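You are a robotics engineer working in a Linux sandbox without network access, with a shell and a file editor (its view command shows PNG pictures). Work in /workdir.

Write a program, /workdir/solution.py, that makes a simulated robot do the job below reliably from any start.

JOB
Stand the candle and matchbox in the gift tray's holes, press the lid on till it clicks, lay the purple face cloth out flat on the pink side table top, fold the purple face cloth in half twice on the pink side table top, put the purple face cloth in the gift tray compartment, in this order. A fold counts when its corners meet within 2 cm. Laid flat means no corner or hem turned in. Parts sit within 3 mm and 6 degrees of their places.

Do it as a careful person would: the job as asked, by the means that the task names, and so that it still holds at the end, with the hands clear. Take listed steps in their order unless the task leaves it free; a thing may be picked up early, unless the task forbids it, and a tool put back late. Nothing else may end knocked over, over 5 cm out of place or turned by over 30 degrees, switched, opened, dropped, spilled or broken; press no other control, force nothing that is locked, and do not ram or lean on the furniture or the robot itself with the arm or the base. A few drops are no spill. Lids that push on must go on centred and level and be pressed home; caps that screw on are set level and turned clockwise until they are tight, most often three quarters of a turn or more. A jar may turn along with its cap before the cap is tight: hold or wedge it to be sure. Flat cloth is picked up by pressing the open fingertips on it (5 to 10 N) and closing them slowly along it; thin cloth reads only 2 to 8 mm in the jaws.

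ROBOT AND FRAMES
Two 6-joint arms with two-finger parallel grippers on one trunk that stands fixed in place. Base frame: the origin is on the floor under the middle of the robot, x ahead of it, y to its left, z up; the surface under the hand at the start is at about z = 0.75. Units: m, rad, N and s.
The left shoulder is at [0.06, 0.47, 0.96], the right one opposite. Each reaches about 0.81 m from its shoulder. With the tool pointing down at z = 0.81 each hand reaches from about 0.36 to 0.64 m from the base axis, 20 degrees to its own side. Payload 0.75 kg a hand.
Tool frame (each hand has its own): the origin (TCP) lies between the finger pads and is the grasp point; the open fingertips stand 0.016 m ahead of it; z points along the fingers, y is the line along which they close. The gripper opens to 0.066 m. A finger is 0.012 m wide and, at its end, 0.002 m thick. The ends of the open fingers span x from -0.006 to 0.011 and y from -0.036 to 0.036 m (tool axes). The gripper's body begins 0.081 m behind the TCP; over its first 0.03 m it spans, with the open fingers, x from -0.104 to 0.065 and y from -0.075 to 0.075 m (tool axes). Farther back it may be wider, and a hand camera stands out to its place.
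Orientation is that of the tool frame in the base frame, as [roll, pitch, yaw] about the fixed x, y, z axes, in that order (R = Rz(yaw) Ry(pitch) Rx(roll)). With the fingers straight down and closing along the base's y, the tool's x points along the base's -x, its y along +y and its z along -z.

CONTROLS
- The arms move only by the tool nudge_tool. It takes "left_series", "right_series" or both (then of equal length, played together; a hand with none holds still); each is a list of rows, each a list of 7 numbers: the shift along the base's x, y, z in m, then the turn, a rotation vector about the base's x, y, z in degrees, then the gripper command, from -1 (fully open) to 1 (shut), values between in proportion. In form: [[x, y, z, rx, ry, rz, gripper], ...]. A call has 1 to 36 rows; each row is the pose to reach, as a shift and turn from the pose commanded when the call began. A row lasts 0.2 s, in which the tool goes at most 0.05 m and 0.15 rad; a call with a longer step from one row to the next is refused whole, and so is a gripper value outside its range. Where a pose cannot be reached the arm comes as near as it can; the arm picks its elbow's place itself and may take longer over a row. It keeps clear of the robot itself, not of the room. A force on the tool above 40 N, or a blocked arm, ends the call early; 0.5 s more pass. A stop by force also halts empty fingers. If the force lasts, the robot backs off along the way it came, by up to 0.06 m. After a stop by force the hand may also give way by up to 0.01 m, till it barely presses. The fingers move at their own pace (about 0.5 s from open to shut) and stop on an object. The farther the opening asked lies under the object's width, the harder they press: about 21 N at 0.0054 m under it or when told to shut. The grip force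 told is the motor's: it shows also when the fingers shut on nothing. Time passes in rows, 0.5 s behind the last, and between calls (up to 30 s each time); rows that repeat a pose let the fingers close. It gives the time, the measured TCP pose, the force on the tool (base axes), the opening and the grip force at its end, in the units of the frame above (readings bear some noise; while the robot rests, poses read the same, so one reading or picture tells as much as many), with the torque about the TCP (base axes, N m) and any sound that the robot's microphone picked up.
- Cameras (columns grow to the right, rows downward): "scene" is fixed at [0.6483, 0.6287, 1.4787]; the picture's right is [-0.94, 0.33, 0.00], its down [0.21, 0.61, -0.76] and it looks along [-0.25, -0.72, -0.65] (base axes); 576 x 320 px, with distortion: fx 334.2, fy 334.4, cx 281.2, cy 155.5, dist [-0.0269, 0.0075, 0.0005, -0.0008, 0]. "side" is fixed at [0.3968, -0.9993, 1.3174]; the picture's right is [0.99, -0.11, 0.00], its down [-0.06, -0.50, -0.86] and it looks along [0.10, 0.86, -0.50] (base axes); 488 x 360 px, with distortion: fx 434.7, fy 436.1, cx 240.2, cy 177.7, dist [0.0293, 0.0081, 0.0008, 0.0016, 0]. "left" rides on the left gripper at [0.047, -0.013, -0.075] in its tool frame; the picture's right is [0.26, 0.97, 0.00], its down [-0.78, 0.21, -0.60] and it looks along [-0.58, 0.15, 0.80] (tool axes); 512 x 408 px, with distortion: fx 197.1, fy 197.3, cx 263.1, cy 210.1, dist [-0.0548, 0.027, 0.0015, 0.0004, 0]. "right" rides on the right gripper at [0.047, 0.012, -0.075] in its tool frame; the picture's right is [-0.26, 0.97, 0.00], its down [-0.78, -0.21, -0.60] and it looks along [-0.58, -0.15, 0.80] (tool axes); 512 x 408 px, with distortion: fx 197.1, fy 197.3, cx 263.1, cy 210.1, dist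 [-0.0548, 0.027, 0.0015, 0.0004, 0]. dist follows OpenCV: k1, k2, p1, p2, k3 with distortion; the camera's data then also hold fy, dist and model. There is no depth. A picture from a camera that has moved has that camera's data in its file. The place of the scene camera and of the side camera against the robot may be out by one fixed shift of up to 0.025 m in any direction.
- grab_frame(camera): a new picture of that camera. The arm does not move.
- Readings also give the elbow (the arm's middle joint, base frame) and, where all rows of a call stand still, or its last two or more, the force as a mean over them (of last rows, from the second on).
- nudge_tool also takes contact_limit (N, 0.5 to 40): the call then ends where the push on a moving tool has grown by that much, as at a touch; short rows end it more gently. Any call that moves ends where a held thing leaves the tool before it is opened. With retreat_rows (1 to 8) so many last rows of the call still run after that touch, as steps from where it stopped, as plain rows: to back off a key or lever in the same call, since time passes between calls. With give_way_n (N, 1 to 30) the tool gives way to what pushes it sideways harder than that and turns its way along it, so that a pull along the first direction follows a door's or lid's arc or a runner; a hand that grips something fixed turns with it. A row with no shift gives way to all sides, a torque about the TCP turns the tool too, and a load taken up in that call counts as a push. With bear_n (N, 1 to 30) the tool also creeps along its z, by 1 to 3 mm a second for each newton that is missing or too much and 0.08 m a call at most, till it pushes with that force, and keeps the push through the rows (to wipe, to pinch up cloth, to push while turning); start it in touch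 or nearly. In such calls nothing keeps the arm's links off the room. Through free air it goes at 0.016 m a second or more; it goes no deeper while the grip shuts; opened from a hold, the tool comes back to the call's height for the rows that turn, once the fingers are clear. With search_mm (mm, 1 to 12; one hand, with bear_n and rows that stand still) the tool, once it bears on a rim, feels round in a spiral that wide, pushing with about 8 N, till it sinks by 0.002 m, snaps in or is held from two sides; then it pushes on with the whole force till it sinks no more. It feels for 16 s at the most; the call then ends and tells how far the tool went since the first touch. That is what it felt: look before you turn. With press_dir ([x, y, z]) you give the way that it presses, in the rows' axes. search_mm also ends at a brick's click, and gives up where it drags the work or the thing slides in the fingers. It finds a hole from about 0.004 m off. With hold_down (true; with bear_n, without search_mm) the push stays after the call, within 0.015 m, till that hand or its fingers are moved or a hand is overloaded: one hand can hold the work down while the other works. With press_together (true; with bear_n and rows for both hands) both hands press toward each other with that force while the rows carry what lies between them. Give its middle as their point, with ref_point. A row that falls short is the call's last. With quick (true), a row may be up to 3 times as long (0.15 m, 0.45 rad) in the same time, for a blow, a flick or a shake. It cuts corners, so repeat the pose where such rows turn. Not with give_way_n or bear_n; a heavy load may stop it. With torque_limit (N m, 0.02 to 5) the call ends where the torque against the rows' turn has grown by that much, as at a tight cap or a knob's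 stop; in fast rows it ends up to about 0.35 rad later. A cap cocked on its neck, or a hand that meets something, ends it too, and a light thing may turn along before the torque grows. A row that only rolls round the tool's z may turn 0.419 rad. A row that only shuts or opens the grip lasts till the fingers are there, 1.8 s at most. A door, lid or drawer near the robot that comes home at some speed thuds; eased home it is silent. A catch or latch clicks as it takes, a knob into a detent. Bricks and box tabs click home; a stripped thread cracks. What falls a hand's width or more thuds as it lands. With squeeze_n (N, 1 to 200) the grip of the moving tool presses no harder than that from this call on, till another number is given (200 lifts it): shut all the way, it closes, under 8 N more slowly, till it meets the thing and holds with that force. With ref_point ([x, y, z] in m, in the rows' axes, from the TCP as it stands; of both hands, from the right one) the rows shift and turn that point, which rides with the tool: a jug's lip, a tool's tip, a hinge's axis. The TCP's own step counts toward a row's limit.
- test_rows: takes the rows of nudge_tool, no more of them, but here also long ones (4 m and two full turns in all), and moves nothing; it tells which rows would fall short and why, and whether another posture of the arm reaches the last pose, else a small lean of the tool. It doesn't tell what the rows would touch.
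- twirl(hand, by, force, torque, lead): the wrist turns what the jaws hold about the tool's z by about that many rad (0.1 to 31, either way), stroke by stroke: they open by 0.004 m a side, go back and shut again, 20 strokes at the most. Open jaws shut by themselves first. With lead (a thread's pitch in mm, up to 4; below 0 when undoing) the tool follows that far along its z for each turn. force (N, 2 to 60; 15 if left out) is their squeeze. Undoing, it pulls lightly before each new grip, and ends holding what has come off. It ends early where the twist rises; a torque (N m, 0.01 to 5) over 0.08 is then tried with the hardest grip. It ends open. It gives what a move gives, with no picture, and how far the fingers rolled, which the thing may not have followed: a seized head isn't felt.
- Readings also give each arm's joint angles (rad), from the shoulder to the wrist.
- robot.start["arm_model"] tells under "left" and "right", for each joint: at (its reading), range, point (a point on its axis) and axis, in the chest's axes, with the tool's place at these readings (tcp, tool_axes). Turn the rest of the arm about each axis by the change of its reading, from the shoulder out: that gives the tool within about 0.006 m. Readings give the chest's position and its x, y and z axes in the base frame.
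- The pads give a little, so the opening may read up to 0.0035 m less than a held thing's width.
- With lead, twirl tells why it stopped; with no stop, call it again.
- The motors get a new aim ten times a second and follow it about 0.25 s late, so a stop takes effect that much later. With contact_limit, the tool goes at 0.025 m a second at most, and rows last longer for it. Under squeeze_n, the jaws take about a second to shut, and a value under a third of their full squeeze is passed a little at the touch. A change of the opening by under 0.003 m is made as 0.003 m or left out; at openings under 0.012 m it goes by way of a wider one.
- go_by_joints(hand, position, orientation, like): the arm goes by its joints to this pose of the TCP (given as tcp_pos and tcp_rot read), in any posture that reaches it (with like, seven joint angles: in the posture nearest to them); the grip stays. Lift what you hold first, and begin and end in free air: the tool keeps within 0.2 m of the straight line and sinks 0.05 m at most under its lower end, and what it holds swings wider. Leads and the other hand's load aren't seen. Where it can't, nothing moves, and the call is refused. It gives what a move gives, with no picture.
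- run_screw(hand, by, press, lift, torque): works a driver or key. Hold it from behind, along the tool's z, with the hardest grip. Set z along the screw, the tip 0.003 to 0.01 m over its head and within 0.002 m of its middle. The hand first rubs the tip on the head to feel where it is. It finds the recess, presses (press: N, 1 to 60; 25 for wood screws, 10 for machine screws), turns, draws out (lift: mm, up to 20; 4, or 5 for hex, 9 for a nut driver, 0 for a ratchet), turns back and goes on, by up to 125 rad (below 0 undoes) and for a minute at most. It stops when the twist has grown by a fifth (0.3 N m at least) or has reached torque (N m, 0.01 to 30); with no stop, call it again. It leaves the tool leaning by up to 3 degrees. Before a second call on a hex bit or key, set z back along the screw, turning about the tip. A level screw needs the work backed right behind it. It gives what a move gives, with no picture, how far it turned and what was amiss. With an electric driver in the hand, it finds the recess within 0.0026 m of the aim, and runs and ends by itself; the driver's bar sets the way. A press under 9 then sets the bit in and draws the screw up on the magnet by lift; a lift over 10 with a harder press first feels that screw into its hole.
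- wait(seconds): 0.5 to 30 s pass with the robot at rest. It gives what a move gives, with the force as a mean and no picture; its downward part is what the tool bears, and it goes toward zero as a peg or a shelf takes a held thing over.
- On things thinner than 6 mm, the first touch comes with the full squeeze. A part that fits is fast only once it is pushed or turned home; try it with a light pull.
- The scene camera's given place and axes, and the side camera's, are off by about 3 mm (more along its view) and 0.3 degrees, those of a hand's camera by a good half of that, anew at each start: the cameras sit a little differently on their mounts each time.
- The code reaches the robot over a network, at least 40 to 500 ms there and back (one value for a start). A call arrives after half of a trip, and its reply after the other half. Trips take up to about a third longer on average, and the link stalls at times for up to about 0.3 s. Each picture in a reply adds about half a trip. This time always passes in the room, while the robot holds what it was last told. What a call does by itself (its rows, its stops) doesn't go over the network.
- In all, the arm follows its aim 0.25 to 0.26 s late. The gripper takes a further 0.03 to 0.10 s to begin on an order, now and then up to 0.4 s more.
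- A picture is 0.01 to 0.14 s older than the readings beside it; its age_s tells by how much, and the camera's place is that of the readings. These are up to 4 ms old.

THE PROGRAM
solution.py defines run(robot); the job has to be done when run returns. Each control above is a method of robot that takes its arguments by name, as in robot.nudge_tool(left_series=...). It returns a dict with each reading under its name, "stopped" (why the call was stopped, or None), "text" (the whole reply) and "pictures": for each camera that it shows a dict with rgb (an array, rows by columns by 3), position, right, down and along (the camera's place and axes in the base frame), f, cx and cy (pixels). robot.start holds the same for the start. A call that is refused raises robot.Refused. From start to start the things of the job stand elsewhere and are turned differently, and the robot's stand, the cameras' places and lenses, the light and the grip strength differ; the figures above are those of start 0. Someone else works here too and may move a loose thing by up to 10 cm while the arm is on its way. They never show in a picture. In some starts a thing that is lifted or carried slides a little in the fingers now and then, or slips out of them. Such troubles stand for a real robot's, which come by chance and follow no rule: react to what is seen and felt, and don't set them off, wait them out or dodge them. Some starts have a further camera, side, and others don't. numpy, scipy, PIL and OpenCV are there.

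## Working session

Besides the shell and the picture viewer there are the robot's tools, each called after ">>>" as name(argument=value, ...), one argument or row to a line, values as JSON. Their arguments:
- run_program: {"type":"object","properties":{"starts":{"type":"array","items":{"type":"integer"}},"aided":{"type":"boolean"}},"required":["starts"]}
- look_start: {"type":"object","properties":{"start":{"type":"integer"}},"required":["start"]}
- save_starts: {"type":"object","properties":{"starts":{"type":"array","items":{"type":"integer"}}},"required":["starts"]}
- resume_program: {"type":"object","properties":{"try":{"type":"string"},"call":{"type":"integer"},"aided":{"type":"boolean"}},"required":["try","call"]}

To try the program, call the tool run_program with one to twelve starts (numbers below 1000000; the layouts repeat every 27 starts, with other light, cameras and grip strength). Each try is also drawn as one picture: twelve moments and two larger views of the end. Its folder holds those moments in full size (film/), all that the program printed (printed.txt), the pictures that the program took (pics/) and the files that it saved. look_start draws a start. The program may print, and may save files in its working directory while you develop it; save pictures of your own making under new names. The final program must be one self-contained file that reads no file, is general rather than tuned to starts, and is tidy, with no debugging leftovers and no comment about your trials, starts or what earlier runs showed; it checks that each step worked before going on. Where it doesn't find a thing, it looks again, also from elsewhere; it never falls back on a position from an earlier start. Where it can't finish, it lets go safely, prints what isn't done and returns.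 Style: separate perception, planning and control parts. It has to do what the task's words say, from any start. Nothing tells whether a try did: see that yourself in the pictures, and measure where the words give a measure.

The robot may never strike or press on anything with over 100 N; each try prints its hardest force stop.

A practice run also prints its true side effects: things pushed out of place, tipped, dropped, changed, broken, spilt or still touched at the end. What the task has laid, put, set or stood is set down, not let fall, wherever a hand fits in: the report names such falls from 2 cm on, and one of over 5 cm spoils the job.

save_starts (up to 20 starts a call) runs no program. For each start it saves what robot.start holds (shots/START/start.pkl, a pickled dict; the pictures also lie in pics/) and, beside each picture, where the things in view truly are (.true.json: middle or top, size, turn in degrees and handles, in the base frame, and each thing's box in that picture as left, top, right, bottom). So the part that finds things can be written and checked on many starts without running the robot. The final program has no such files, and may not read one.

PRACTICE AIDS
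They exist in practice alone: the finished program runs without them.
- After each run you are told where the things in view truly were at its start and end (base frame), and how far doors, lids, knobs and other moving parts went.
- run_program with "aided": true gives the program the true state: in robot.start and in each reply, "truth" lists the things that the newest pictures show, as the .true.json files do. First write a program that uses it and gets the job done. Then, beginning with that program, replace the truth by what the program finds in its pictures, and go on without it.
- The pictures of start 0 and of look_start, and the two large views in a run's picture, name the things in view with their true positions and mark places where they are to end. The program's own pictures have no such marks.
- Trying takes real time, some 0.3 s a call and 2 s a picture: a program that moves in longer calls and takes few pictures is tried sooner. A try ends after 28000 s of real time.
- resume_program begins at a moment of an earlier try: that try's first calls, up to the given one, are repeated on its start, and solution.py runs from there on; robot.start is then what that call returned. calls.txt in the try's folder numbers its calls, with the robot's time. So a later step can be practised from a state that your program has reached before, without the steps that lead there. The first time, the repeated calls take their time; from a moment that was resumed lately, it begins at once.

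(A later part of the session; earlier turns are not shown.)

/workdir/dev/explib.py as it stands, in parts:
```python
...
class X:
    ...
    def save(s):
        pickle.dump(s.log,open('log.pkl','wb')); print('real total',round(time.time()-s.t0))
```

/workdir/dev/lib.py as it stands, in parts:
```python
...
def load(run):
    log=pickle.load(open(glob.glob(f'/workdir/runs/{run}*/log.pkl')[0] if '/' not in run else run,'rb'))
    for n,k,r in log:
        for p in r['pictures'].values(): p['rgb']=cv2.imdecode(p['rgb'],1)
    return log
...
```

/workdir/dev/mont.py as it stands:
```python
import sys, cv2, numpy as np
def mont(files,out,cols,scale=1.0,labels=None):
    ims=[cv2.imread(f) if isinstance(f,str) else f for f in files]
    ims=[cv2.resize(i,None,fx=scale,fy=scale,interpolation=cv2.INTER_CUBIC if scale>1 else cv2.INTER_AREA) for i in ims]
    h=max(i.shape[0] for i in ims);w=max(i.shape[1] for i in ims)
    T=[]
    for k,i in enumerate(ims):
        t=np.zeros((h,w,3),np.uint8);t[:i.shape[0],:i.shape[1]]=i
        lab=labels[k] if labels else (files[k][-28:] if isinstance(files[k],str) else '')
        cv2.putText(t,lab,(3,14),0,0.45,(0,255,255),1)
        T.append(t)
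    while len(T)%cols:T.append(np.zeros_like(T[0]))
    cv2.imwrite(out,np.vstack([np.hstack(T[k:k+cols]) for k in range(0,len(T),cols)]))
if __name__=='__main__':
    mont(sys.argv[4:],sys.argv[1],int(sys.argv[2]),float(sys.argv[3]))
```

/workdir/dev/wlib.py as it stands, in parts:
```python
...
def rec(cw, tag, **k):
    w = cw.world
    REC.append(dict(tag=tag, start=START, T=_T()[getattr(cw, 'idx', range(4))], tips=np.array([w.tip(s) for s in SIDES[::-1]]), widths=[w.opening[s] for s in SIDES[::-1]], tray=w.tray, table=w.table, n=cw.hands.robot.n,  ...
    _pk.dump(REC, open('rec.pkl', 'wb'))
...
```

View /tmp/a.png

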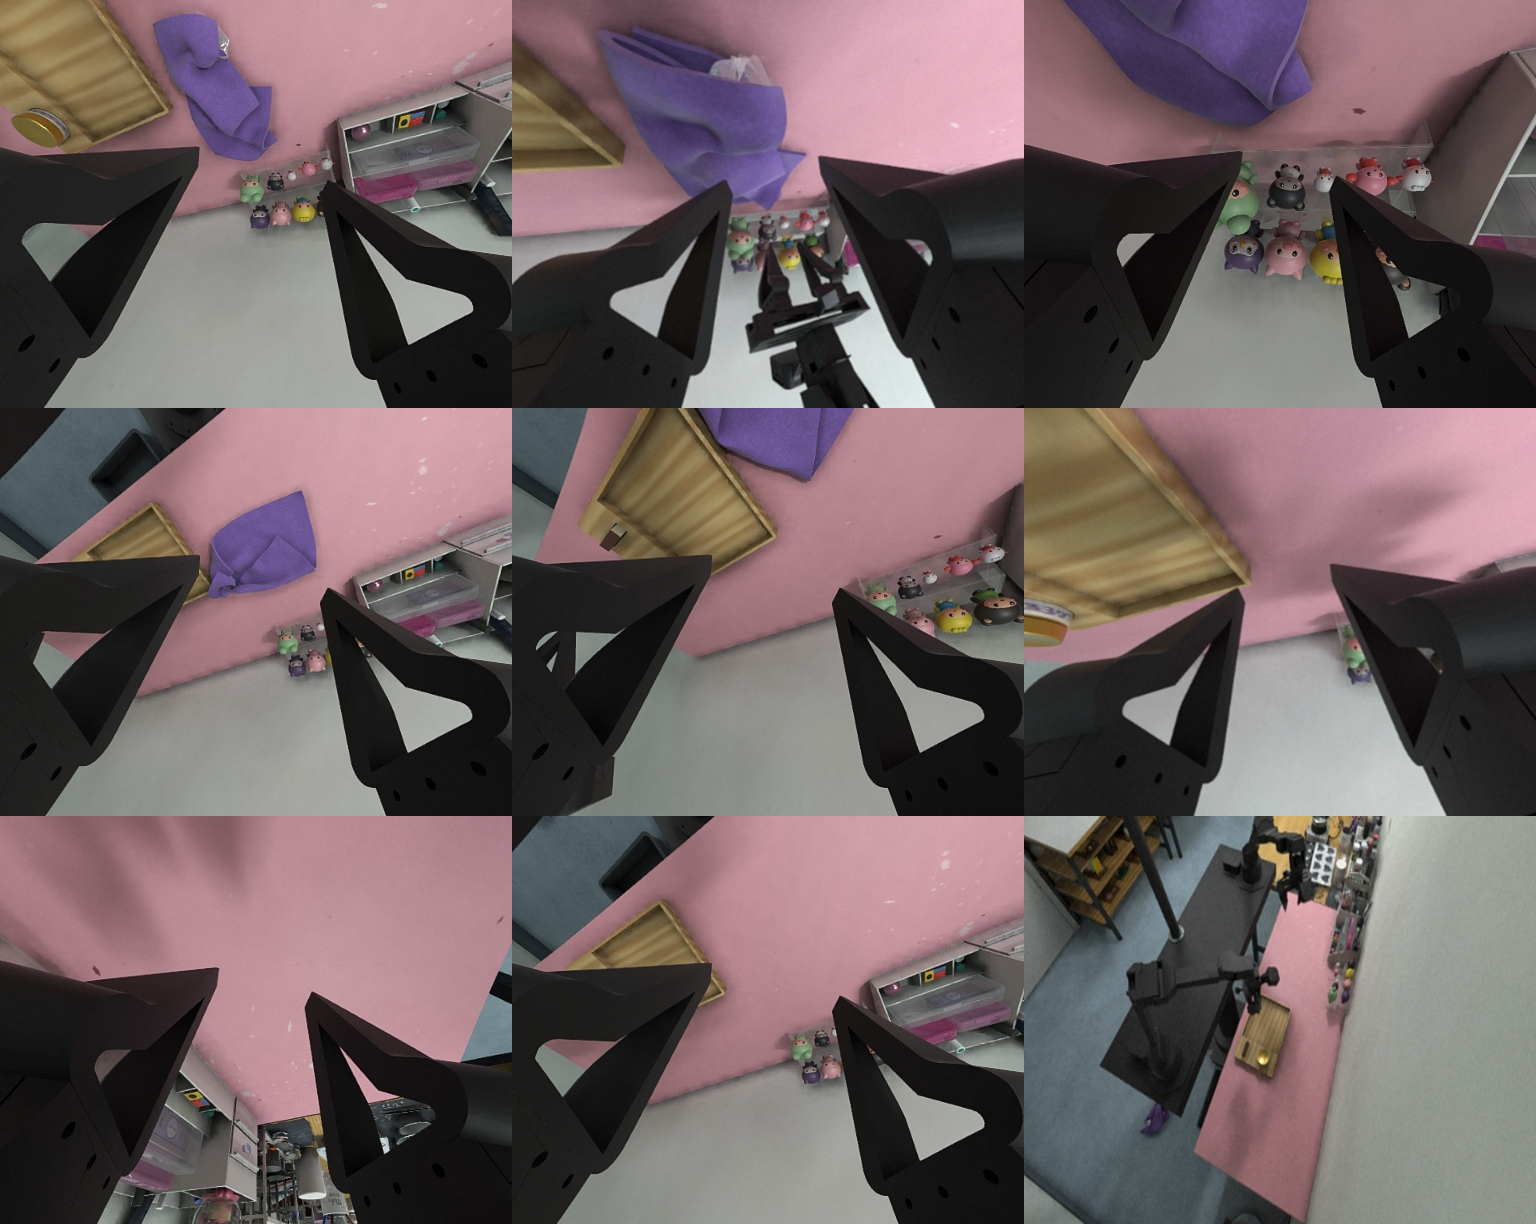

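```bash
cd /workdir; cat dev/lib.py | head -60; python3 - <<'E'
import pickle
L=pickle.load(open('runs/037_start120/log.pkl','rb'))
print(type(L), len(L))
x=L[0] if isinstance(L,list) else None
print(type(x), x.keys() if hasattr(x,'keys') else str(x)[:300])
R=pickle.load(open('runs/037_start120/rec.pkl','rb'))
print(type(R), len(R)); print(str(R[1])[:300] if isinstance(R,list) else R.keys())
E
```

```text
import sys,glob,json,pickle,time
for _f in sorted(glob.glob('/workdir/dev/src/*.py')): exec(compile(open(_f).read(),_f,'exec'))
np.set_printoptions(precision=2,suppress=True,linewidth=200)
sys.path.insert(0,'/workdir/dev')
from mont import mont
def load(run):
    log=pickle.load(open(glob.glob(f'/workdir/runs/{run}*/log.pkl')[0] if '/' not in run else run,'rb'))
    for n,k,r in log:
        for p in r['pictures'].values(): p['rgb']=cv2.imdecode(p['rgb'],1)
    return log
class Replay:
    """Feeds a run's logged replies to a program."""
    class Refused(Exception): pass
    class End(Exception): pass
    def __init__(s,log,hook=None):
        s.log=log; s.n=0; s.start=log[0][2]; s.truth={}; s._t(s.start)
    def _t(s,r):
        for t in r.get('truth',[]) or []: s.truth[t['name']]=t
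    def __getattr__(s,name):
        def call(**kw):
            s.n+=1
            if s.n>=len(s.log) or s.log[s.n][0]!=name: raise Replay.End(f'{s.n} {name}')
            s._t(s.log[s.n][2]); return s.log[s.n][2]
        return call
def bgr(v,scale=1):
    return cv2.resize(np.ascontiguousarray(v.rgb[...,::-1]),None,fx=scale,fy=scale,interpolation=cv2.INTER_CUBIC)
def draw(im,uv,col,scale=1,closed=True,dots=False):
    P=np.round(((np.asarray(uv)+0.5)*scale-0.5)*16).astype(np.int32)
    if dots:
        for p in P: cv2.circle(im,tuple(map(int,p)),16,col,-1,cv2.LINE_AA,4)
    else: cv2.polylines(im,[P],closed,col,1,cv2.LINE_AA,4)
def crop(im,c,r):
    c=np.round(c).astype(int); p=cv2.copyMakeBorder(im,r,r,r,r,cv2.BORDER_CONSTANT)
    c=np.clip(c,0,[im.shape[1]-1,im.shape[0]-1])
    return p[c[1]:c[1]+2*r,c[0]:c[0]+2*r].copy()
def plan_image(views,near,reach=0.25,cell=0.001,height=0.004):
    """Rectified picture, x up and y to the left; returns it and a function from plan to pixels."""
    span=np.arange(reach,-reach,-cell); X,Y=np.meshgrid(near[0]+span,near[1]+span,indexing='ij')
    grid=at_height(np.stack([X,Y],-1),height); im=np.zeros(X.shape+(3,),np.uint8)
    for v in views:
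        uv=v.project(grid).astype(np.float32); seen=sample(v.hidden,uv,outside=1)==0
        im[seen]=cv2.remap(np.ascontiguousarray(v.rgb[...,::-1]),uv[...,0],uv[...,1],cv2.INTER_CUBIC)[seen]
    return im,lambda p:((np.array(near[:2])+reach-np.asarray(p)[...,:2])/cell)[...,::-1]
def show_outline(views,o,near,true=None,reach=0.22,cell=0.00125):
    im,f=plan_image(views,near,reach,cell)
    if o.area:
        for c in o.corners:
            col=(0,255,0) if c.doubt<3.5 else (0,255,255) if c.doubt<5.5 else (0,0,255)
            draw(im,f(np.array([c.point+unit(c.runs[0])*0.02,c.point,c.point+unit(c.runs[1])*0.02])),col,closed=False)
            cv2.putText(im,'%.1f'%c.doubt,tuple(np.int32(f(c.point-c.inward*0.018))+[-10,4]),0,0.4,col,1)
    if true is not None:
        for k,p in enumerate(true): cv2.circle(im,tuple(np.int32(np.round(f(p)))),3,(255,255,255),1); cv2.putText(im,str(k),tuple(np.int32(f(p))+[4,-4]),0,0.35,(255,255,255),1)
    return im
def load_data(pattern):
    out=[]
    for f in sorted(glob.glob(f'/workdir/runs/{pattern}/data.pkl')):
        for i,(tag,vs,near,c) in enumerate(pickle.load(open(f,'rb'))):
            out.append((f.split('/')[-2].replace('_start','s')+f' {i} {tag}',vs,near,c))
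    return out
def unpack(vs):
<class 'list'> 373
<class 'tuple'> ('start', {}, {'stopped': None, 'text': 't: 0.0\nleft_tcp_pos: [0.4006, 0.5885, 0.9473]\nleft_tcp_rot: [-3.135, -0.026, -3.14]\nleft_wrist_force: [-0.2, 0.1, 0.1]\nleft_wrist_torque: [-0.04, 0.03, -0.01]\nleft_width: 0.0661\nleft_finger_force: 0.0\nleft_joint angles: [-0.335, 0.087, 0.0, 1.847, -0.0
<class 'list'> 7
{'tag': 'first closed', 'start': 120, 'T': array([[0.307, 0.011, 0.754],
       [0.546, 0.009, 0.756],
       [0.544, 0.285, 0.762],
       [0.313, 0.278, 0.753]]), 'tips': array([[0.31109829, 0.02152797, 0.75358402],
       [0.31597532, 0.26977078, 0.75222531]]), 'widths': [0.0076, 0.0072], 'tray':
```

```bash
cd /workdir; python3 - <<'E'
from PIL import Image, ImageDraw
import glob
fs=sorted(glob.glob('runs/037_start120/pics/*_left.png'))
sel=[f for f in fs if 190<int(f.split('/')[-1][:3])<366]
print(len(sel))
sel=sel[-20:]
im=Image.new('RGB',(384*5,306*4))
for k,f in enumerate(sel):
    t=Image.open(f).convert('RGB').resize((384,306)); ImageDraw.Draw(t).text((5,290),f.split('/')[-1],fill='white'); im.paste(t,(384*(k%5),306*(k//5)))
im.save('/tmp/a.png')
E
```

```text
26
```

View /tmp/a.png

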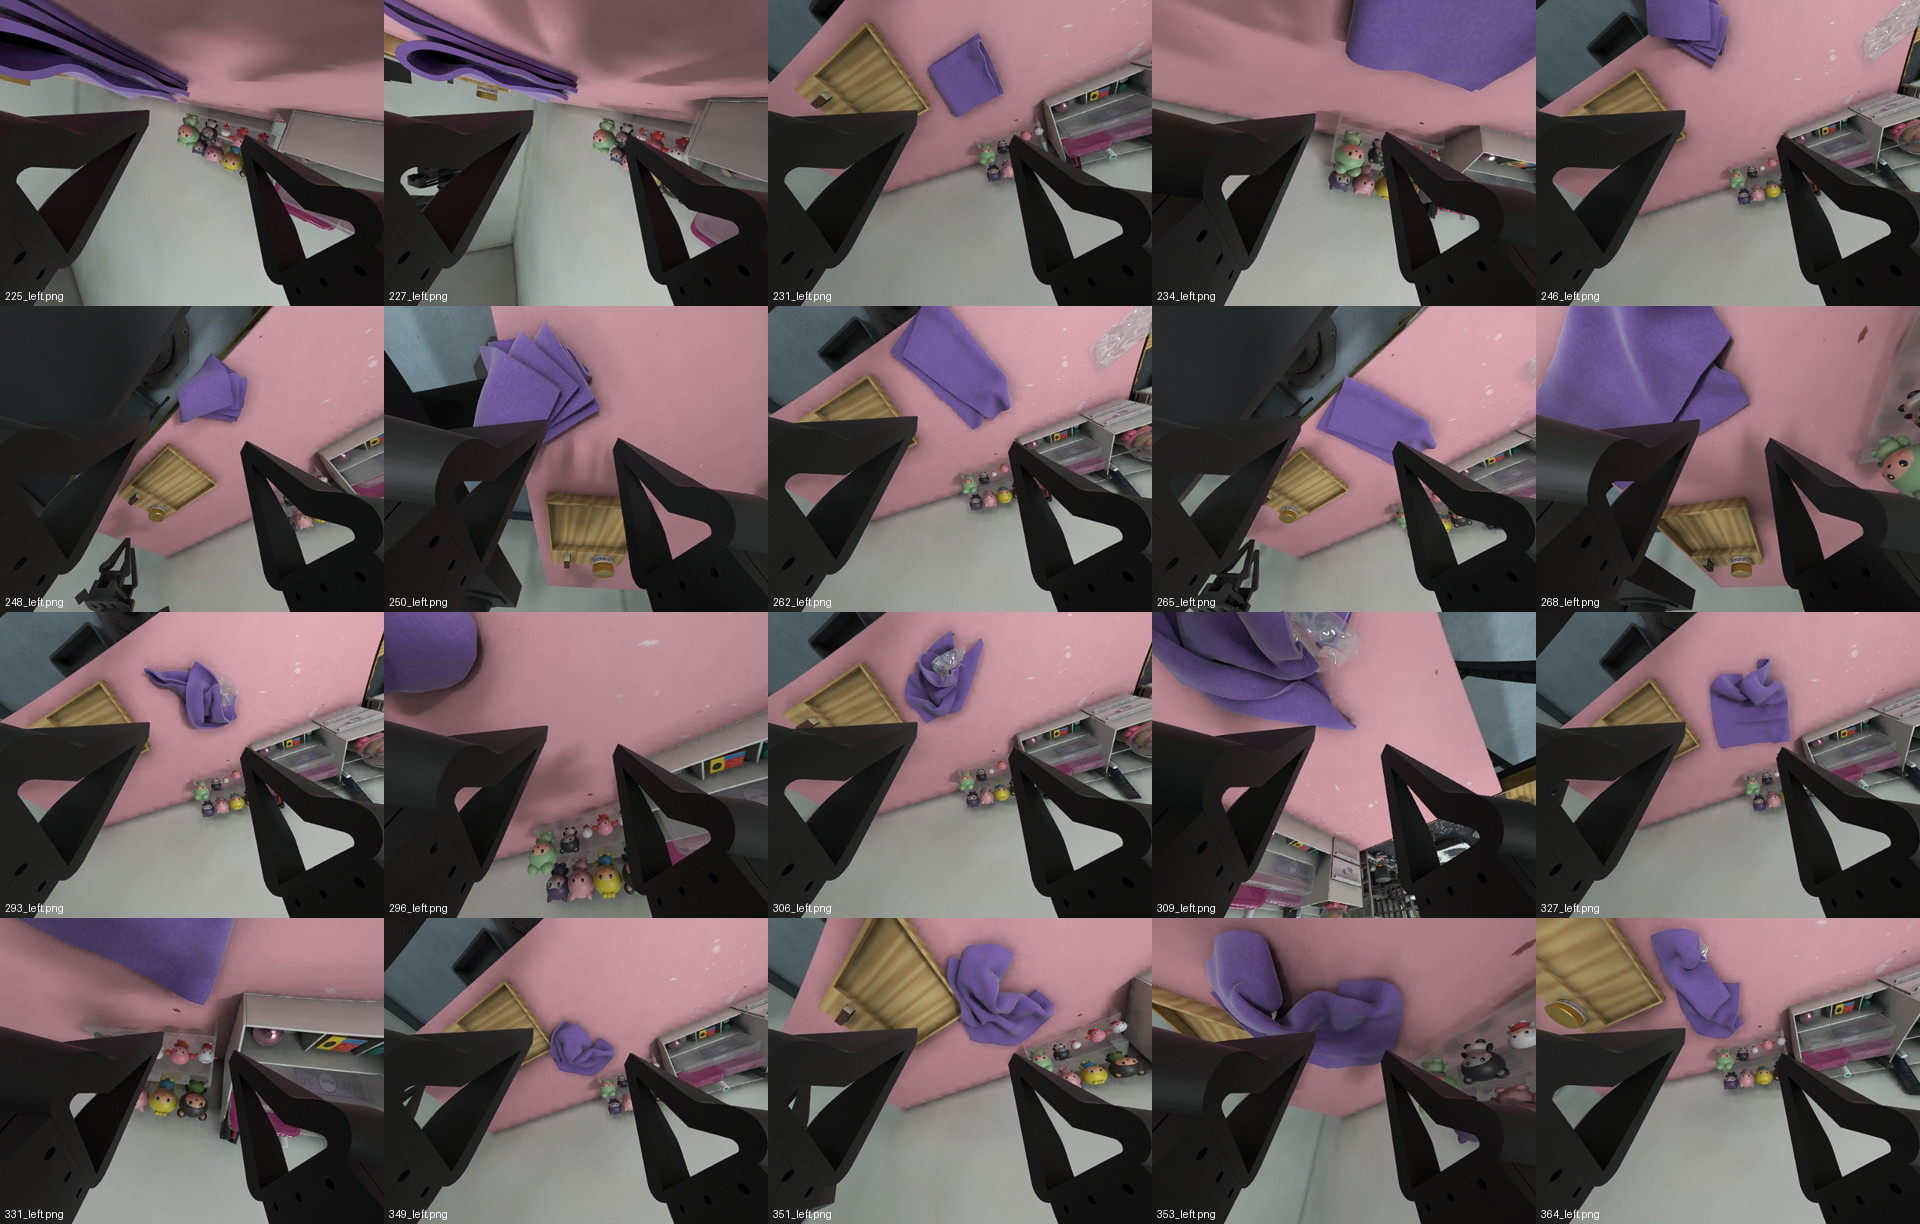

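```bash
cd /workdir; cat dev/t87.py; echo -----; cat dev/t101.py; echo -----; cat dev/t105.py; echo ----; cat dev/src/30_control.py; ls dev/*.pkl *.pkl 2>/dev/null
```

```text
exec(open('/workdir/dev/slib.py').read()); import multiprocessing as mp
def job(f):
    D=[d for d in pickle.load(open(f,'rb')) if 'survey' in d[0] or 'side' in d[0]]; out=[]; name=f.split('/')[-2].replace('_start','s')
    for i,(tag,vs,near,c) in enumerate(D):
        if not tag.endswith('side') or i<3 or [d[0] for d in D[i-3:i]]!=['survey2','survey4','survey4']: continue
        r=dict(id='%s.%d'%(name,i),T=np.array(c['own_corners'])[c['idx']],table=c['table'],box=c['box'])
        for key,d,l in (('strip',D[i-3],2),('stack',D[i-2],4),('slid',D[i-1],4)):
            o=Outline(unpack(d[1]),d[2],layer_heights(l)); b=o.box(); b=np.roll(b,-np.argmin(b.sum(1)),0)
            r[key]=dict(points=o.points,box=b,misfit=o.misfit(b),area=o.area,T=np.array(d[3]['own_corners'])[c['idx']])
        for d in D[i+1:]:
            if d[0]!='survey4': break
            if d[3]['centre'][1]<-0.08:
                o=Outline(unpack(d[1]),d[2],layer_heights(4)+0.005); b=o.box(); b=np.roll(b,-np.argmin(b.sum(1)),0)
                r['packed']=dict(points=o.points,box=b,misfit=o.misfit(b),area=o.area,T=np.array(d[3]['own_corners'])[c['idx']],top=d[1],n=d[3]['n']); break
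        rf=f.replace('data.pkl','rec.pkl')
        if 'packed' in r: r['w']=[q['widths'][0] for q in pickle.load(open(rf,'rb')) if q['tag']=='pack closed' and c['n']<q['n']<r['packed']['n']]
        r['views']=vs; r['top']=D[i-1][1]; r['top0']=D[i-2][1]; out.append(r)
    return out
if __name__=='__main__':
    cv2.setNumThreads(1); F=sum([sorted(glob.glob('/workdir/runs/%s*/data.pkl'%p)) for p in sys.argv[2:]],[])
    R=sum(mp.Pool(2).map(job,F),[]); pickle.dump(R,open('/workdir/dev/'+sys.argv[1],'wb')); print(len(R))
-----
exec(open('/workdir/dev/slib.py').read())
R=sum([pickle.load(open(f,'rb')) for f in sorted(glob.glob('/workdir/dev/folds*.pkl'))],[]); F=[]
for r in R:
    V=unpack(r['views']); e=layer_ends(V,r['box'][2]); T=r['T']; b=r['slid']['box']; o=Outline.__new__(Outline); o.points=r['slid']['points']
    F.append(dict(id=r['id'],true=sp(T),est=sp(e) if len(e)>1 else 99,mis=r['slid']['misfit']*1e3,far=np.linalg.norm(b[2]-b[1])*1e3,blunt=o.bluntness(b[2],b[2]-b[1],b[2]-b[3])*1e3,
      sides=np.linalg.norm(b-np.roll(b,-1,0),axis=1)*1e3,d=(T[[0,1,3],:2]-T[2,:2])*1e3,e=e,packed=(r['packed']['T'][[0,1,3],:2]-r['packed']['T'][2,:2])*1e3 if 'packed' in r else None))
pickle.dump(F,open('/workdir/dev/feat.pkl','wb'))
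for f in sorted(F,key=lambda f:f['true']): print('%-10s %2.0f est %4.1f mis %4.1f far %3.0f bl %2.0f'%tuple(f[k] for k in 'id true est mis far blunt'.split()),np.round(f['d'].ravel()).astype(int),'' if f['packed'] is None else round(sp(np.r_[f['packed'],[[0,0]]]/1e3)))
-----
import pickle,glob,numpy as np
from scipy.spatial.distance import pdist
F=pickle.load(open('/workdir/dev/feat.pkl','rb'))
S=[f['packed']-f['d'] for f in F if f['id'].startswith('036') and f['packed'] is not None]
for f in glob.glob('/workdir/runs/035*/pack.pkl'):
    S+=[(o['R1']-o['R0'])[[1,2,0]]*1e3 for o in pickle.load(open(f,'rb')) if o['depth']<0.04 and o['roll']<0.2]
S=np.array(S); print(len(S),S.mean(0).round(1).ravel(),S.std(0).round(1).ravel())
rng=np.random.default_rng(0); sh=rng.multivariate_normal(S.mean(0).ravel(),np.cov(S.reshape(-1,6).T),800).reshape(-1,3,2)
def prob(d):
    P=np.concatenate([d+sh,np.zeros((len(sh),1,2))],1); return (np.linalg.norm(P[:,:,None]-P[:,None],axis=3).max((1,2))>20).mean()
for f in F:
    f['p']=prob(f['d']) if f['true']<=20 else 1.0; X=f['X']; top=X[:,2:]>X[:,2].max()-4
    f['e2']=pdist(X[:,:2]+top*[5,-2]).max() if len(X)>1 else 99
    f['cy']=f['sides'][1]-f['sides'][3]
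for name,G in (('all',F),('030+036',[f for f in F if f['id'][:3]!='029'])):
  print(name,len(G),'no check',np.mean([f['p'] for f in G]).round(3))
  for w in (11,12,13,14,15,16):
    A=[f for f in G if f['est']<w and f['mis']<11 and f['far']<147 and f['blunt']<14]
    B=[f for f in G if f['e2']<w and f['est']<15 and f['mis']<11 and f['far']<147 and f['blunt']<14]
    C=[f for f in G if f['e2']<w and f['est']<15 and f['mis']<11 and f['far']<147 and f['blunt']<19]
    print('  ',w,*['pass %.2f fail %.3f |'%(len(X)/len(G),np.mean([f['p'] for f in X])) for X in (A,B,C)])
for f in sorted(F,key=lambda f:f['e2']):
    if f['e2']<15.5 and f['blunt']<19 and f['far']<147: print('%-11s %2.0f est %4.1f e2 %4.1f mis %4.1f far %3.0f bl %2.0f p %.2f'%tuple(f[k] for k in 'id true est e2 mis far blunt p'.split()),np.round(f['d'].ravel()).astype(int))
G=[f for f in F if f['id'][:3]!='029' and f['true']<40]
for a in (0,2,4):
  for b in (0,2,4):
    print(a,b,[np.mean([prob(f['d']+np.array([[0.89*a-b,-0.2*a],[-b,0.2*a],[0.8*c,0]]))<0.04 for f in G]).round(2) for c in (0,2,4)])
----
# ======================================================================================
# Control
# ======================================================================================

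def in_steps(tracks, shift, angle):
    """Lists of poses, filled in alike so that no step is longer than a shift or an angle."""
    filled = [track[:1] for track in tracks]
    for legs in zip(*(zip(track, track[1:]) for track in tracks)):
        twists = np.array([twist_between(*leg) for leg in legs])
        count = int((np.linalg.norm(twists.reshape(-1, 2, 3), axis=2) / [shift, angle]).max()) + 1
        for poses, (start, _), twist in zip(filled, legs, twists):
            poses += [twisted(start, twist * (k + 1) / count) for k in range(count)]
    return filled


class Hands:
    """Moves the arms to corrected poses, takes pictures and keeps the world up to date."""

    LONGEST = 0.59
    FRICTION = np.array([3.5, 12, 8, 2, 3, 4.5]) / 1000

    def __init__(self, robot, world):
        self.robot, self.world, self.heard = robot, world, ""
        self.gap = {side: FULL_OPENING for side in SIDES}
        self.lag = {side: np.zeros(6) for side in SIDES}

    def posture(self, side, tip, rotation=None, spare=np.zeros(3)):
        """A pose with the fingertips at tip, leaning away from a rotation no more than the arm's reach needs.

        From there the hand can go on by the shift spare.
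        """
        azimuth = self.world.linkage[side].azimuth(tip)
        rotation = upright(azimuth) if rotation is None else rotation
        for lean in np.arange(0, 0.91, 0.02):
            pose = tip_pose(tip, leaning(rotation, lean, azimuth))
            if self.reaches(side, pose) and self.reaches(side, shifted(pose, spare)):
                break
        return pose

    def reaches(self, side, pose):
        return self.world.linkage[side].stretch(pose) < self.LONGEST

    def may_flip(self, side, pose):
        """Whether a pose has the wrist so straight, or bent so far back, that it would flip over on the way."""
        twist, bend = self.world.linkage[side].inverse(pose, self.world.angles[side])[3:5]
        return abs(bend) < 0.35 or bend * np.cos(twist) < -0.1

    def _nudge(self, series, **options):
        reply = self.robot.nudge_tool(**{side + "_series": rows for side, rows in series.items()}, **options)
        self.world.take_readings(reply)
        self.heard += str(reply.get("heard", ""))
        if reply["stopped"] or "bear_n" in options:
            self.lag.update({side: np.zeros(6) for side in series})
        return reply

    def _row(self, side, twist=np.zeros(6)):
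        grip = np.clip(1 - 2 * self.gap[side] / FULL_OPENING, -1, 1)
        return [float(value) for value in np.r_[twist[:3], np.degrees(twist[3:]), grip]]

    def _aims(self, side, poses):
        """What to command for each pose: its reading, led by the lag that friction gives each joint."""
        linkage, lag = self.world.linkage[side], self.lag[side]
        angles = last = linkage.inverse(poses[0], self.world.angles[side])
        aims = []
        for pose in poses:
            reading, angles = self.world.reading_for(side, pose, angles)
            moved = np.abs(angles - last) > 0.001
            lag, last = np.where(moved, np.sign(angles - last) * self.FRICTION, lag), np.where(moved, angles, last)
            aims.append(twisted(reading, linkage.forward(angles)[1] @ lag))
        self.lag[side] = lag
        return aims

    def follow(self, paths, pace=0.035, **options):
        """Take the hands together through their lists of poses. Tells whether nothing stopped them."""
        sides = list(paths)
        tracks = in_steps([[self.world.tool(side)] + list(paths[side]) for side in sides], pace, 0.12)
        aims = in_steps([self._aims(side, track[:23]) for side, track in zip(sides, tracks)], 0.049, 0.147)
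        series = {side: [self._row(side, twist_between(track[0], pose)) for pose in track[1:37]]
                  for side, track in zip(sides, aims)}
        if self._nudge(series, **options)["stopped"]:
            return False
        return len(tracks[0]) <= 23 or self.follow({side: track[23:] for side, track in zip(sides, tracks)}, pace, **options)

    def miss(self, side, pose):
        """How far the hand is from a pose, with a turn counted as the shift it makes 4 cm away."""
        twist = twist_between(self.world.tool(side), pose)
        return np.hypot(np.linalg.norm(twist[:3]), 0.04 * np.linalg.norm(twist[3:]))

    def settle(self, goals, within=0.0015, tries=3):
        """Move to poses, and correct for what the soft joints fall short."""
        for attempt in range(tries):
            paths = {side: [pose] for side, pose in goals.items() if self.miss(side, pose) > within + 0.0002 * attempt}
            if not paths or not self.follow(paths, 0.02):
                break

    def route(self, side, goal, height):
        """Poses that lead up to a height over the table, across, and down to a goal."""
        linkage, now = self.world.linkage[side], self.world.tool(side)
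        ends = [shifted(pose, UP * max(0, TABLE_Z + height - carry(pose, FINGERTIP)[2])) for pose in (now, goal)]
        tips = [carry(pose, FINGERTIP) for pose in ends]
        rolls = [wrap(yaw_of(pose) - linkage.azimuth(tip)) for pose, tip in zip(ends, tips)]
        middle = np.mean(tips, axis=0)
        halfway = frame(turn(UP * (np.mean(rolls) - rolls[0] + linkage.azimuth(middle) - linkage.azimuth(tips[0])))
                        @ now[:3, :3], np.mean(ends, axis=0)[:3, 3])
        way = ends[:1] + [halfway] * int(abs(rolls[1] - rolls[0]) > 2) + ends[1:]
        return [self.within_reach(side, pose) for pose in way] + [goal]

    def within_reach(self, side, pose):
        linkage = self.world.linkage[side]
        excess = max(0, linkage.stretch(pose) - self.LONGEST - 0.005)
        return shifted(pose, -1.1 * excess * np.r_[heading(linkage.azimuth(pose[:3, 3])), 0])

    def travel(self, goals, height=0.11, pace=0.04):
        routes = {side: self.route(side, goal, height) for side, goal in goals.items()}
        longest = max(map(len, routes.values()))
        return self.follow({side: way[:1] * (longest - len(way)) + way for side, way in routes.items()}, pace)

    def swing(self, side, pose, angles):
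        """Go by the joints to a pose in free air, in the posture nearest to some angles. Tells whether it went."""
        reading, angles = self.world.reading_for(side, pose, angles)
        orientation = Rotation.from_matrix(reading[:3, :3]).as_euler("xyz")
        try:
            reply = self.robot.go_by_joints(hand=side, position=reading[:3, 3].tolist(),
                                            orientation=orientation.tolist(), like=np.insert(angles, 2, 0).tolist())
        except self.robot.Refused:
            return False
        self.world.take_readings(reply)
        self.lag[side] = np.zeros(6)
        return not reply["stopped"]

    def shift(self, sides, shift, pace=0.02):
        return self.follow({side: [self.within_reach(side, shifted(self.world.tool(side), shift))] for side in sides}, pace)

    def grip(self, sides, gap, rows=1, drift=None, **options):
        """Bring the jaws to a gap, in as many equal steps as rows, while each hand drifts by a twist."""
        series, start = {side: [] for side in sides}, dict(self.gap)
        for share in np.linspace(0, 1, rows + 1)[1:]:
            for side in sides:
                self.gap[side] = start[side] + share * (gap - start[side])
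                series[side].append(self._row(side, share * (drift[side] if drift else np.zeros(6))))
        return self._nudge(series, **options)

    def press(self, sides, force, seconds=1.0, **options):
        """Creep straight down and bear on what is there."""
        series = {side: [self._row(side)] * int(np.ceil(seconds / 0.2)) for side in sides}
        return self._nudge(series, bear_n=force, press_dir=[0, 0, -1], **options)

    def touch(self, poses, force):
        """Come down gently to poses just over a surface, and bear on it."""
        self.follow({side: [shifted(pose, UP * rise) for rise in (0.025, 0.012, 0)] for side, pose in poses.items()}, 0.012)
        self.press(list(poses), force, 0.8)

    def slide_jaws(self, still, gap, force, scoop=0.0):
        """Shut or open the jaws while they bear down, so that the finger that lies a given way stays put.

        The hand may turn by the angle scoop meanwhile, which keeps the other finger low.
        """
        drift = {side: np.r_[way * (0.6 * (self.gap[side] - gap) - 0.03 * scoop), scoop * np.cross(way, UP)]
                 for side, way in still.items()}
        self.grip(list(still), gap, 4, drift, bear_n=force, press_dir=[0, 0, -1])
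        self.grip(list(still), gap)

    def drag(self, side, twist, force):
        """Shift and turn a hand while it bears down."""
        count = int(np.linalg.norm(twist * [1, 1, 1, 0.2, 0.2, 0.2]) / 0.012) + 2
        rows = [self._row(side, share * twist) for share in np.linspace(0, 1, count)[1:]]
        self._nudge({side: rows}, bear_n=force, press_dir=[0, 0, -1])

    def rest(self, side, height=0.2):
        """A pose out of the other hand's way."""
        across = 0.42 if side == "left" else -0.15
        return self.posture(side, carry(self.world.table, [0.1 - TABLE_HALF[0], across, height]))

    def holds(self, side):
        return self.world.opening[side] > self.gap[side] + 0.0012

    def viewpoint(self, side, target, distance, lean=0.0):
        """A hand pose whose camera has a point in the clear part of its picture."""
        mount = self.world.mount[side]
        spot = carry(mount, distance * unit(np.array([0.0, -0.55, 1.0])))
        yaw = self.world.linkage[side].azimuth(target)
        for lean in np.arange(lean, 1.0, 0.04):
            rotation = hand_pose(target, yaw, lean)[:3, :3]
            pose = frame(rotation, target - rotation @ spot)
            if self.reaches(side, pose):
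                break
        return pose

    def picture(self, camera):
        return self.robot.grab_frame(camera=camera)["pictures"][camera]

    def look(self, side, covered=None):
        """Take a picture with a hand's camera and calibrate the arm by it, but for what is covered in it."""
        view = self.world.hand_view(side, self.picture(side))
        if covered:
            view.covered = covered(view)
        self.world.register([view])
        if view.tray_match < 0.25:
            self.world.refind_tray(view, View(self.picture("scene")))
        return view

    def look_at(self, side, target, distance, lean=0.0):
        self.travel({side: self.viewpoint(side, target, distance, lean)})
        return self.look(side)

dev/ba.pkl
dev/cal.pkl
dev/feat.pkl
dev/folds.pkl
dev/folds2.pkl
dev/insp033.pkl
dev/parts.pkl
dev/xy.pkl
```

```bash
cd /workdir; cat dev/src/24_cloth.py; cat dev/wlib.py
```

```text
def cloth_points(view, world):
    """Points all over the cloth, as far as a view shows it, at the height of a heap."""
    for blob in blobs(shrunk(view.purple & view.table & ~view.hidden, 1), 250):
        points = view.ground(np.argwhere(blob)[:, ::-1], 0.01)
        cells = np.unique(np.round(points[~world.is_cluttered(points), :2] / 0.008), axis=0)
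        if len(cells) > 60:
            return at_height(0.008 * cells, 0.025)
    return np.zeros((0, 3))


@dataclass
class Corner:
    """A corner of the cloth's outline, with the straight runs that leave it."""

    point: np.ndarray
    runs: np.ndarray
    doubt: float

    @property
    def inward(self):
        return unit(unit(self.runs).sum(axis=0))


def layer_heights(layers):
    """The heights between which the edges of a stack of cloth lie."""
    return np.unique([CLOTH_THICKNESS, 0.006 * layers - 0.002])


class Outline:
    """The cloth as seen from above, put together from views."""

    CELL = 0.001

    def __init__(self, views, near, heights=(CLOTH_THICKNESS,), reach=0.33):
        self.origin = np.asarray(near)[:2] - reach
        span = np.arange(0, 2 * reach, self.CELL)
        grid = self.origin + np.stack(np.meshgrid(span, span), axis=-1)
        cover, self.light = np.full((2,) + grid.shape[:2], 2.0)
        for view, height in product(views, heights):
            uv = view.project(at_height(grid, height))
            seen = sample(view.hidden | shrunk(view.dark & ~view.purple & view.table, 2), uv, outside=1) == 0
            cover = np.where(seen, np.minimum(cover, sample(view.purple, uv)), cover)
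            self.light = np.where(seen, sample(view.colour[2], uv), self.light)
        found = blobs(grown(shrunk((cover > 0.5) & (cover < 2), 1), 1), 400)
        self.area, self.corners, self.whole = 0.0, [], False
        self.points, self.cut = np.zeros((0, 2)), np.zeros(0, bool)
        if not found:
            return
        contour = max(cv2.findContours(np.uint8(found[0]), cv2.RETR_EXTERNAL, cv2.CHAIN_APPROX_NONE)[0], key=len)
        self.area = cv2.contourArea(contour) * self.CELL ** 2
        ring = np.r_[contour[:, 0], contour[:1, 0]].astype(float)
        way = np.r_[0, np.cumsum(np.linalg.norm(np.diff(ring, axis=0), axis=1))]
        ring = np.transpose([np.interp(np.arange(0, way[-1]), way, values) for values in ring.T])
        self.cut = sample(grown(cover == 2, 4), ring, outside=1) > 0
        self.whole = self.cut.mean() < 0.02
        self.points = self.origin + self.CELL * gaussian_filter1d(ring, 1.0, axis=0, mode="wrap")
        self.middle = self.origin + self.CELL * np.argwhere(found[0]).mean(axis=0)[::-1]
        self.corners = sorted(self._find_corners(), key=lambda corner: corner.doubt)

    def corner_near(self, point, within):
        near = [corner for corner in self.corners if np.linalg.norm(corner.point - point) < within]
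        return min(near, key=lambda corner: np.linalg.norm(corner.point - point), default=None)

    def edge_points(self, spacing=30):
        """Evenly spaced points of the outline, as blunt corners."""
        for index in range(0, len(self.points), spacing):
            along = self.points[(index + 15) % len(self.points)] - self.points[index - 15]
            inward = -left_of(along)
            if not self.cut[index] and np.linalg.norm(along) > 0.025:
                yield Corner(self.points[index], 0.01 * (inward + np.outer([1, -1], unit(along))), None)

    def edge_shift(self, ends, way):
        """How far along a way the outline's edge now lies from the line between two points."""
        along = (self.points - ends[0]) @ (ends[1] - ends[0]) / np.sum((ends[1] - ends[0]) ** 2)
        across = (self.points - ends[0] - np.outer(along, ends[1] - ends[0])) @ way
        close = (np.abs(along - 0.5) < 0.42) & (np.abs(across) < 0.03) & ~self.cut
        return np.median(across[close]) if close.sum() > 20 else 0.0

    def box(self):
        """Corners of the rectangle that the outline's straight parts lie on, counter-clockwise."""
        corners = cv2.boxPoints(cv2.minAreaRect(np.float32(self.points))).astype(float)
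        corners = corners[np.argsort(np.arctan2(*(corners - corners.mean(axis=0)).T[::-1]))]
        for _ in range(2):
            lines = []
            for a, b in zip(corners, np.roll(corners, -1, axis=0)):
                along, across = (self.points - a) @ (b - a) / np.sum((b - a) ** 2), (self.points - a) @ left_of(b - a)
                close = (np.abs(along - 0.5) < 0.42) & (across < 0.03)
                slope, offset = np.polyfit(along[close], across[close], 1) if close.sum() > 20 else (0, 0)
                lines.append((a + offset * left_of(b - a), b - a + slope * left_of(b - a)))
            corners = np.array([crossing(*lines[k - 1], *lines[k]) for k in range(4)])
        return corners

    def misfit(self, corners):
        """The greatest distance between the outline and a polygon, either way."""
        polygon = np.concatenate([np.linspace(a, b, 100) for a, b in zip(corners, np.roll(corners, -1, axis=0))])
        distances = np.linalg.norm(polygon[:, None] - self.points[::2], axis=2)
        return max(distances.min(axis=0).max(), distances.min(axis=1).max())

    def bluntness(self, corner, first, second):
        """How far apart the outline's outermost points lie near a corner, in directions between two given ones."""
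        near = self.points[np.linalg.norm(self.points - corner, axis=1) < 0.04]
        directions = heading(np.radians(np.linspace(22, 68, 9))).T @ unit(np.array([first, second]))
        return pdist(near[np.argmax(near @ directions.T, axis=0)]).max()

    def _find_corners(self):
        ahead, behind = (unit(np.roll(self.points, step, axis=0) - self.points) for step in (-16, 16))
        convex = ahead[:, 0] * behind[:, 1] < ahead[:, 1] * behind[:, 0]
        sharpness = np.where(convex, np.sum(ahead * behind, axis=1), -1)
        peaks = (sharpness > -0.65) & (sharpness == maximum_filter1d(sharpness, 25, mode="wrap"))
        for index in np.flatnonzero(peaks):
            points, cut = np.roll(self.points, -index, axis=0), np.roll(self.cut, -index)
            if not cut[np.arange(-15, 15)].any():
                yield self._corner(points, cut)

    def _corner(self, points, cut):
        """The corner at the first point of an outline, and how much it differs from a cloth's own."""
        lines, bends = [], []
        for side in (points, points[::-1]):
            middle = side[6:34].mean(axis=0)
            _, spread, axes = np.linalg.svd(side[6:34] - middle)
            lines.append((middle, axes[0] * np.sign(axes[0] @ (middle - points[0]))))
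            bends.append(spread[1] / np.sqrt(28))
        (first, along), (second, other) = lines
        point = crossing(first, along, second, other)
        blunt = np.linalg.norm(points - point, axis=1).min()
        point = point if blunt < 0.006 else points[0]
        runs = []
        for side, (middle, direction) in zip((points, points[::-1]), lines):
            offsets = side[6:300] - point
            astray = np.abs(offsets @ left_of(direction)) > 0.003 + 0.12 * (offsets @ direction)
            runs.append(direction * max(0.01, offsets[np.argmax(np.r_[astray[1:], True])] @ direction))
        inside = point + np.mgrid[0.006:0.04:0.002, 0.006:0.04:0.002].reshape(2, -1).T @ [along, other]
        shading = np.std(sample(self.light, (inside - self.origin) / self.CELL))
        skew = abs(np.arcsin(along @ other))
        doubt = skew / 0.2 + blunt / 0.003 + sum(bends) / 0.001 + shading / 0.08
        return Corner(point, np.array(runs), doubt)


def layer_ends(views, point):
    """Where the layers of a folded cloth end near a point, from its left profile in low views along several bearings."""
    reach, heights = np.arange(0.03, -0.045, -0.0005), np.arange(-0.012, 0.052, 0.0005)
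    outwards, profiles = [left_of(point - view.pose[:2, 3]) for view in views], []
    for view, outward in zip(views, outwards):
        uv = view.project(at_height(point + reach[:, None] * outward) + heights[:, None, None] * UP)
        redness, blueness = (sample(channel, uv) for channel in view.colour[:2])
        found = blobs(grown(shrunk((blueness > 0.12) & (blueness > redness - 0.04), 1), 1), 100)
        if not found:
            return np.zeros((0, 3))
        profiles.append(np.where(found[0].any(axis=1), reach[found[0].argmax(axis=1)], -0.06))
    profile, rows = gaussian_filter1d(np.mean(profiles, axis=0), 1.0), []
    for sign in (1, -1):
        slanted = profile + sign * heights
        peaks = (slanted == maximum_filter1d(slanted, 9)) & (profile > profile.max() - 0.032)
        rows += list(np.flatnonzero(peaks[4:-4]) + 4 - 3 * sign)
    offsets = np.linalg.lstsq(outwards, maximum_filter1d(profiles, 5, axis=1)[:, rows], rcond=None)[0].T
    return np.c_[point + offsets, TABLE_Z + heights[rows]]
def spy(cls, name, after=None, before=None):
    f = getattr(cls, name)
    def g(self, *a, **k):
        if before: before(self, *a)
        r = f(self, *a, **k)
        if after: after(self, r, *a)
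        return r
    setattr(cls, name, g)
def mm(v, d=0): return str(np.round(np.asarray(v) * 1e3, d).tolist()).replace('.0,', ',').replace('.0]', ']').replace(' ', '').replace('-0,', '0,').replace('-0]', '0]')
def aided(): return truth('gift tray') is not None
def tr_rel(word):
    t, y = truth(word), truth('gift tray')
    if t is None: return np.zeros(3), dict(tilt=0, yaw=0)
    return carry(invert(on_table(*y['centre'][:2], np.radians(y['yaw'] + 90))), np.array(t['centre'])), t
def _T(): return np.array(truth('cloth')['own_corners']) if aided() else np.zeros((4, 3))
def spread4():
    T = _T(); return round(float(np.linalg.norm(T[:, None, :2] - T[:, :2], axis=2).max() * 1e3))
def rel(cw):
    T = _T()[cw.idx]; T = np.c_[cw.measure(T[:, :2]) - cw.measure(T[1, :2]), T[:, 2] - 0.75]
    return ' '.join(mm(T[k]) for k in (0, 3, 2))
DATA = []
def keep(tag, views, cw):
    DATA.append((tag, [dict(rgb=cv2.imencode('.png', v.rgb)[1], pose=v.pose, focal=v.focal, centre=v.centre, dist=v.distortion, hidden=np.packbits(v.hidden)) for v in views], np.array(cw.near),
                 dict(truth('cloth') or {}, idx=getattr(cw, 'idx', None), n=cw.hands.robot.n, tray=cw.world.tray, table=cw.world.table, true_tray=truth('gift tray'))))
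    _pk.dump(DATA, open('data.pkl', 'wb'))
spy(Outline, '__init__', lambda s, r, views, *a: setattr(s, 'views', list(views)))
spy(Sighting, 'track', lambda s, r, pose, *a: note('TRACK', s.solid.name, 'tray %.2f' % getattr(s.view, 'tray_match', -1), None if r is None else (mm(twist_between(pose, r), 1), 'est-true', mm(carry(invert(s.world.tray), r[:3, 3]) - tr_rel(s.solid.name)[0], 1))))
spy(Sighting, 'in_jaws', lambda s, r, pose, tool: note('JAWS' if np.abs(twist_between(pose, r) * [1, 1, 1, .04, .04, .04]).max() < 0.003 else 'R SLIP', s.solid.name, mm(twist_between(invert(tool) @ pose, invert(tool) @ r)[[0, 2, 4]], 1), 'est-true', mm(carry(invert(s.world.tray), r[:3, 3]) - tr_rel(s.solid.name)[0], 1)))
spy(PartWork, 'plan_grasp', lambda s, r, solid, pose: note('R noreach') if r is None else note('GRASP' if stands(pose) else 'R G', 'l%.2f y%.0f g%.3f r%.3f' % (lean_of(r[0]), np.degrees(yaw_of(r[0])), r[1], room_over(hand_points(*r), s.obstacles(solid)))))
spy(Sighting, 'seems_reversed', lambda s, r, pose: r and note('R reversed'))
spy(PartWork, 'pick_up', lambda s, r, solid, pose, *a: r or note('R nopick', solid.name, s.hands.robot.n))
spy(PartWork, 'is_home', lambda s, r, solid: r or note('R nothome', solid.name, s.hands.robot.n))
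spy(PartWork, 'set_aside', lambda s, r, solid: note('R aside', s.hands.robot.n, 'l%.1f' % lean_of(s.world.tool('right'))))
spy(PartWork, 'inspect', lambda s, r, solid, *a: note('R insp', None if r is None else ('%.0f/%.0f' % (np.degrees(tilt_of(r)), tr_rel(solid.name)[1]['tilt']), mm(carry(invert(s.world.tray), r[:3, 3]) - tr_rel(solid.name)[0]))))
spy(PartWork, 'put_in', lambda s, r, solid: r or note('R notin', s.hands.robot.n))
spy(PartWork, 'is_seated', lambda s, r, solid: note('R', solid.name[:3], '' if r else 'NOT', s.hands.robot.n, mm(tr_rel(solid.name)[0] - np.r_[FITS[solid].place, 0]), round(tr_rel(solid.name)[1]['tilt'])))
spy(PartWork, 'press_lid', lambda s, r: note('R click', s.hands.robot.n))
spy(World, 'refind_tray', lambda s, r, view, o: note('R refind %.2f' % view.tray_match))
spy(Hands, 'settle', lambda s, r, goals, *a: note('SETTLED', *[mm(twist_between(s.world.tool(h), g), 1) for h, g in goals.items()]))
def _survey(s, o, layers=1):
    keep('survey%d' % layers, o.views, s); c = truth('cloth') or {}
    note('SURVEY', layers, len(o.views), c.get('lies_open'), c.get('top_z'), mm(s.measure(_T()[:, :2]).ravel()), mm(np.linalg.norm(o.box() - np.roll(o.box(), 1, 0), axis=1)) + ' %.1f' % (o.misfit(o.box()) * 1e3) if o.whole else '')
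spy(ClothWork, 'survey', _survey)
def _flat(s, corners):
    T0 = _T(); s.idx = [np.argmin(np.linalg.norm(T0[:, :2] - c, axis=1)) for c in corners]
    note('R FLAT', s.hands.robot.n, (truth('cloth') or {}).get('lies_open'), mm(s.measure(corners)[[0, 2]].ravel()))
spy(ClothWork, 'flatten', _flat)
REC = []
def rec(cw, tag, **k):
    w = cw.world
    REC.append(dict(tag=tag, start=START, T=_T()[getattr(cw, 'idx', range(4))], tips=np.array([w.tip(s) for s in SIDES[::-1]]), widths=[w.opening[s] for s in SIDES[::-1]], tray=w.tray, table=w.table, n=cw.hands.robot.n, **k))
    _pk.dump(REC, open('rec.pkl', 'wb'))
def _folded(s, r, layers):
    T = _T()[s.idx]; e = s.measure(T[[0, 3], :2]) - s.measure(T[[1, 2], :2]); rec(s, s.stage, box=r)
    if s.stage == 'slide' and r is not None: return
    note('R', s.stage, '' if r is not None else 'NO', *([mm(e[0]), mm(e[1])] if layers == 2 else [mm((s.measure(T[[0, 1, 3], :2]) - s.measure(T[2, :2])).ravel()), spread4()]))
spy(ClothWork, 'folded_corners', _folded)
spy(ClothWork, 'flatten', lambda s, r: rec(s, 'flat', box=r), lambda s: setattr(s, 'stage', ''))
for _n in ('first_fold', 'second_fold', 'slide', 'pack'):
    spy(ClothWork, _n, before=lambda s, *a, n=_n: setattr(s, 'stage', n.replace('_fold', '')))
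def _closed(s, r, pinches, *a):
    note('R w' if getattr(s, 'stage', '') == 'pack' else 'PINCH', mm([s.world.opening[p.side] for p in pinches], 1))
    if getattr(s, 'stage', ''): rec(s, s.stage + ' closed', spots=[p.spot for p in pinches])
spy(ClothWork, 'close_on', _closed)
spy(ClothWork, 'lift', lambda s, r, pinches: r or note('R nolift' if getattr(s, 'stage', '') else 'NOLIFT'))
def _side(s, views, point, angles):
    if not views: return note('R noviews')
    keep('0 side', views, s); DATA[-1][3]['box'] = s.stack; _pk.dump(DATA, open('data.pkl', 'wb')); e = layer_ends(views, point)
    est = round(1e3 * pdist(e[:, :2]).max(), 1) if len(e) > 1 else None
    note('R est', est, est and round(1e3 * pdist((e + np.outer(e[:, 2] > e[:, 2].max() - 0.004, s.PACKING_SLIP))[:, :2]).max(), 1), 'true', spread4()); rec(s, 'side', est=est)
spy(ClothWork, 'views_from_side', _side)
spy(ClothWork, 'stretch', lambda s, r: note('STRETCH', mm(r)))
spy(ClothWork, 'recover', before=lambda s: note('R lost' if getattr(s, 'stage', '') else 'LOST'))
spy(ClothWork, 'stow', lambda s, r: note('R at', mm(np.array((truth('cloth') or dict(centre=[0, 0]))['centre'][:2]) - s.world.in_tray(COMPARTMENT)[:2]), s.hands.robot.n))
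_neat, _meet = ClothWork.looks_neat, ClothWork.corners_meet
def _looks(s, within):
    s.neat = _neat(s, within); a, b, c = s.stack[1:]
    note('R' if not s.neat else 'TOP', 'top', mm([s.outline.misfit(s.stack), np.linalg.norm(b - a), s.outline.bluntness(b, b - a, b - c)])); return True
ClothWork.looks_neat = _looks
ClothWork.corners_meet = lambda s, within: _meet(s, within) and s.neat
```

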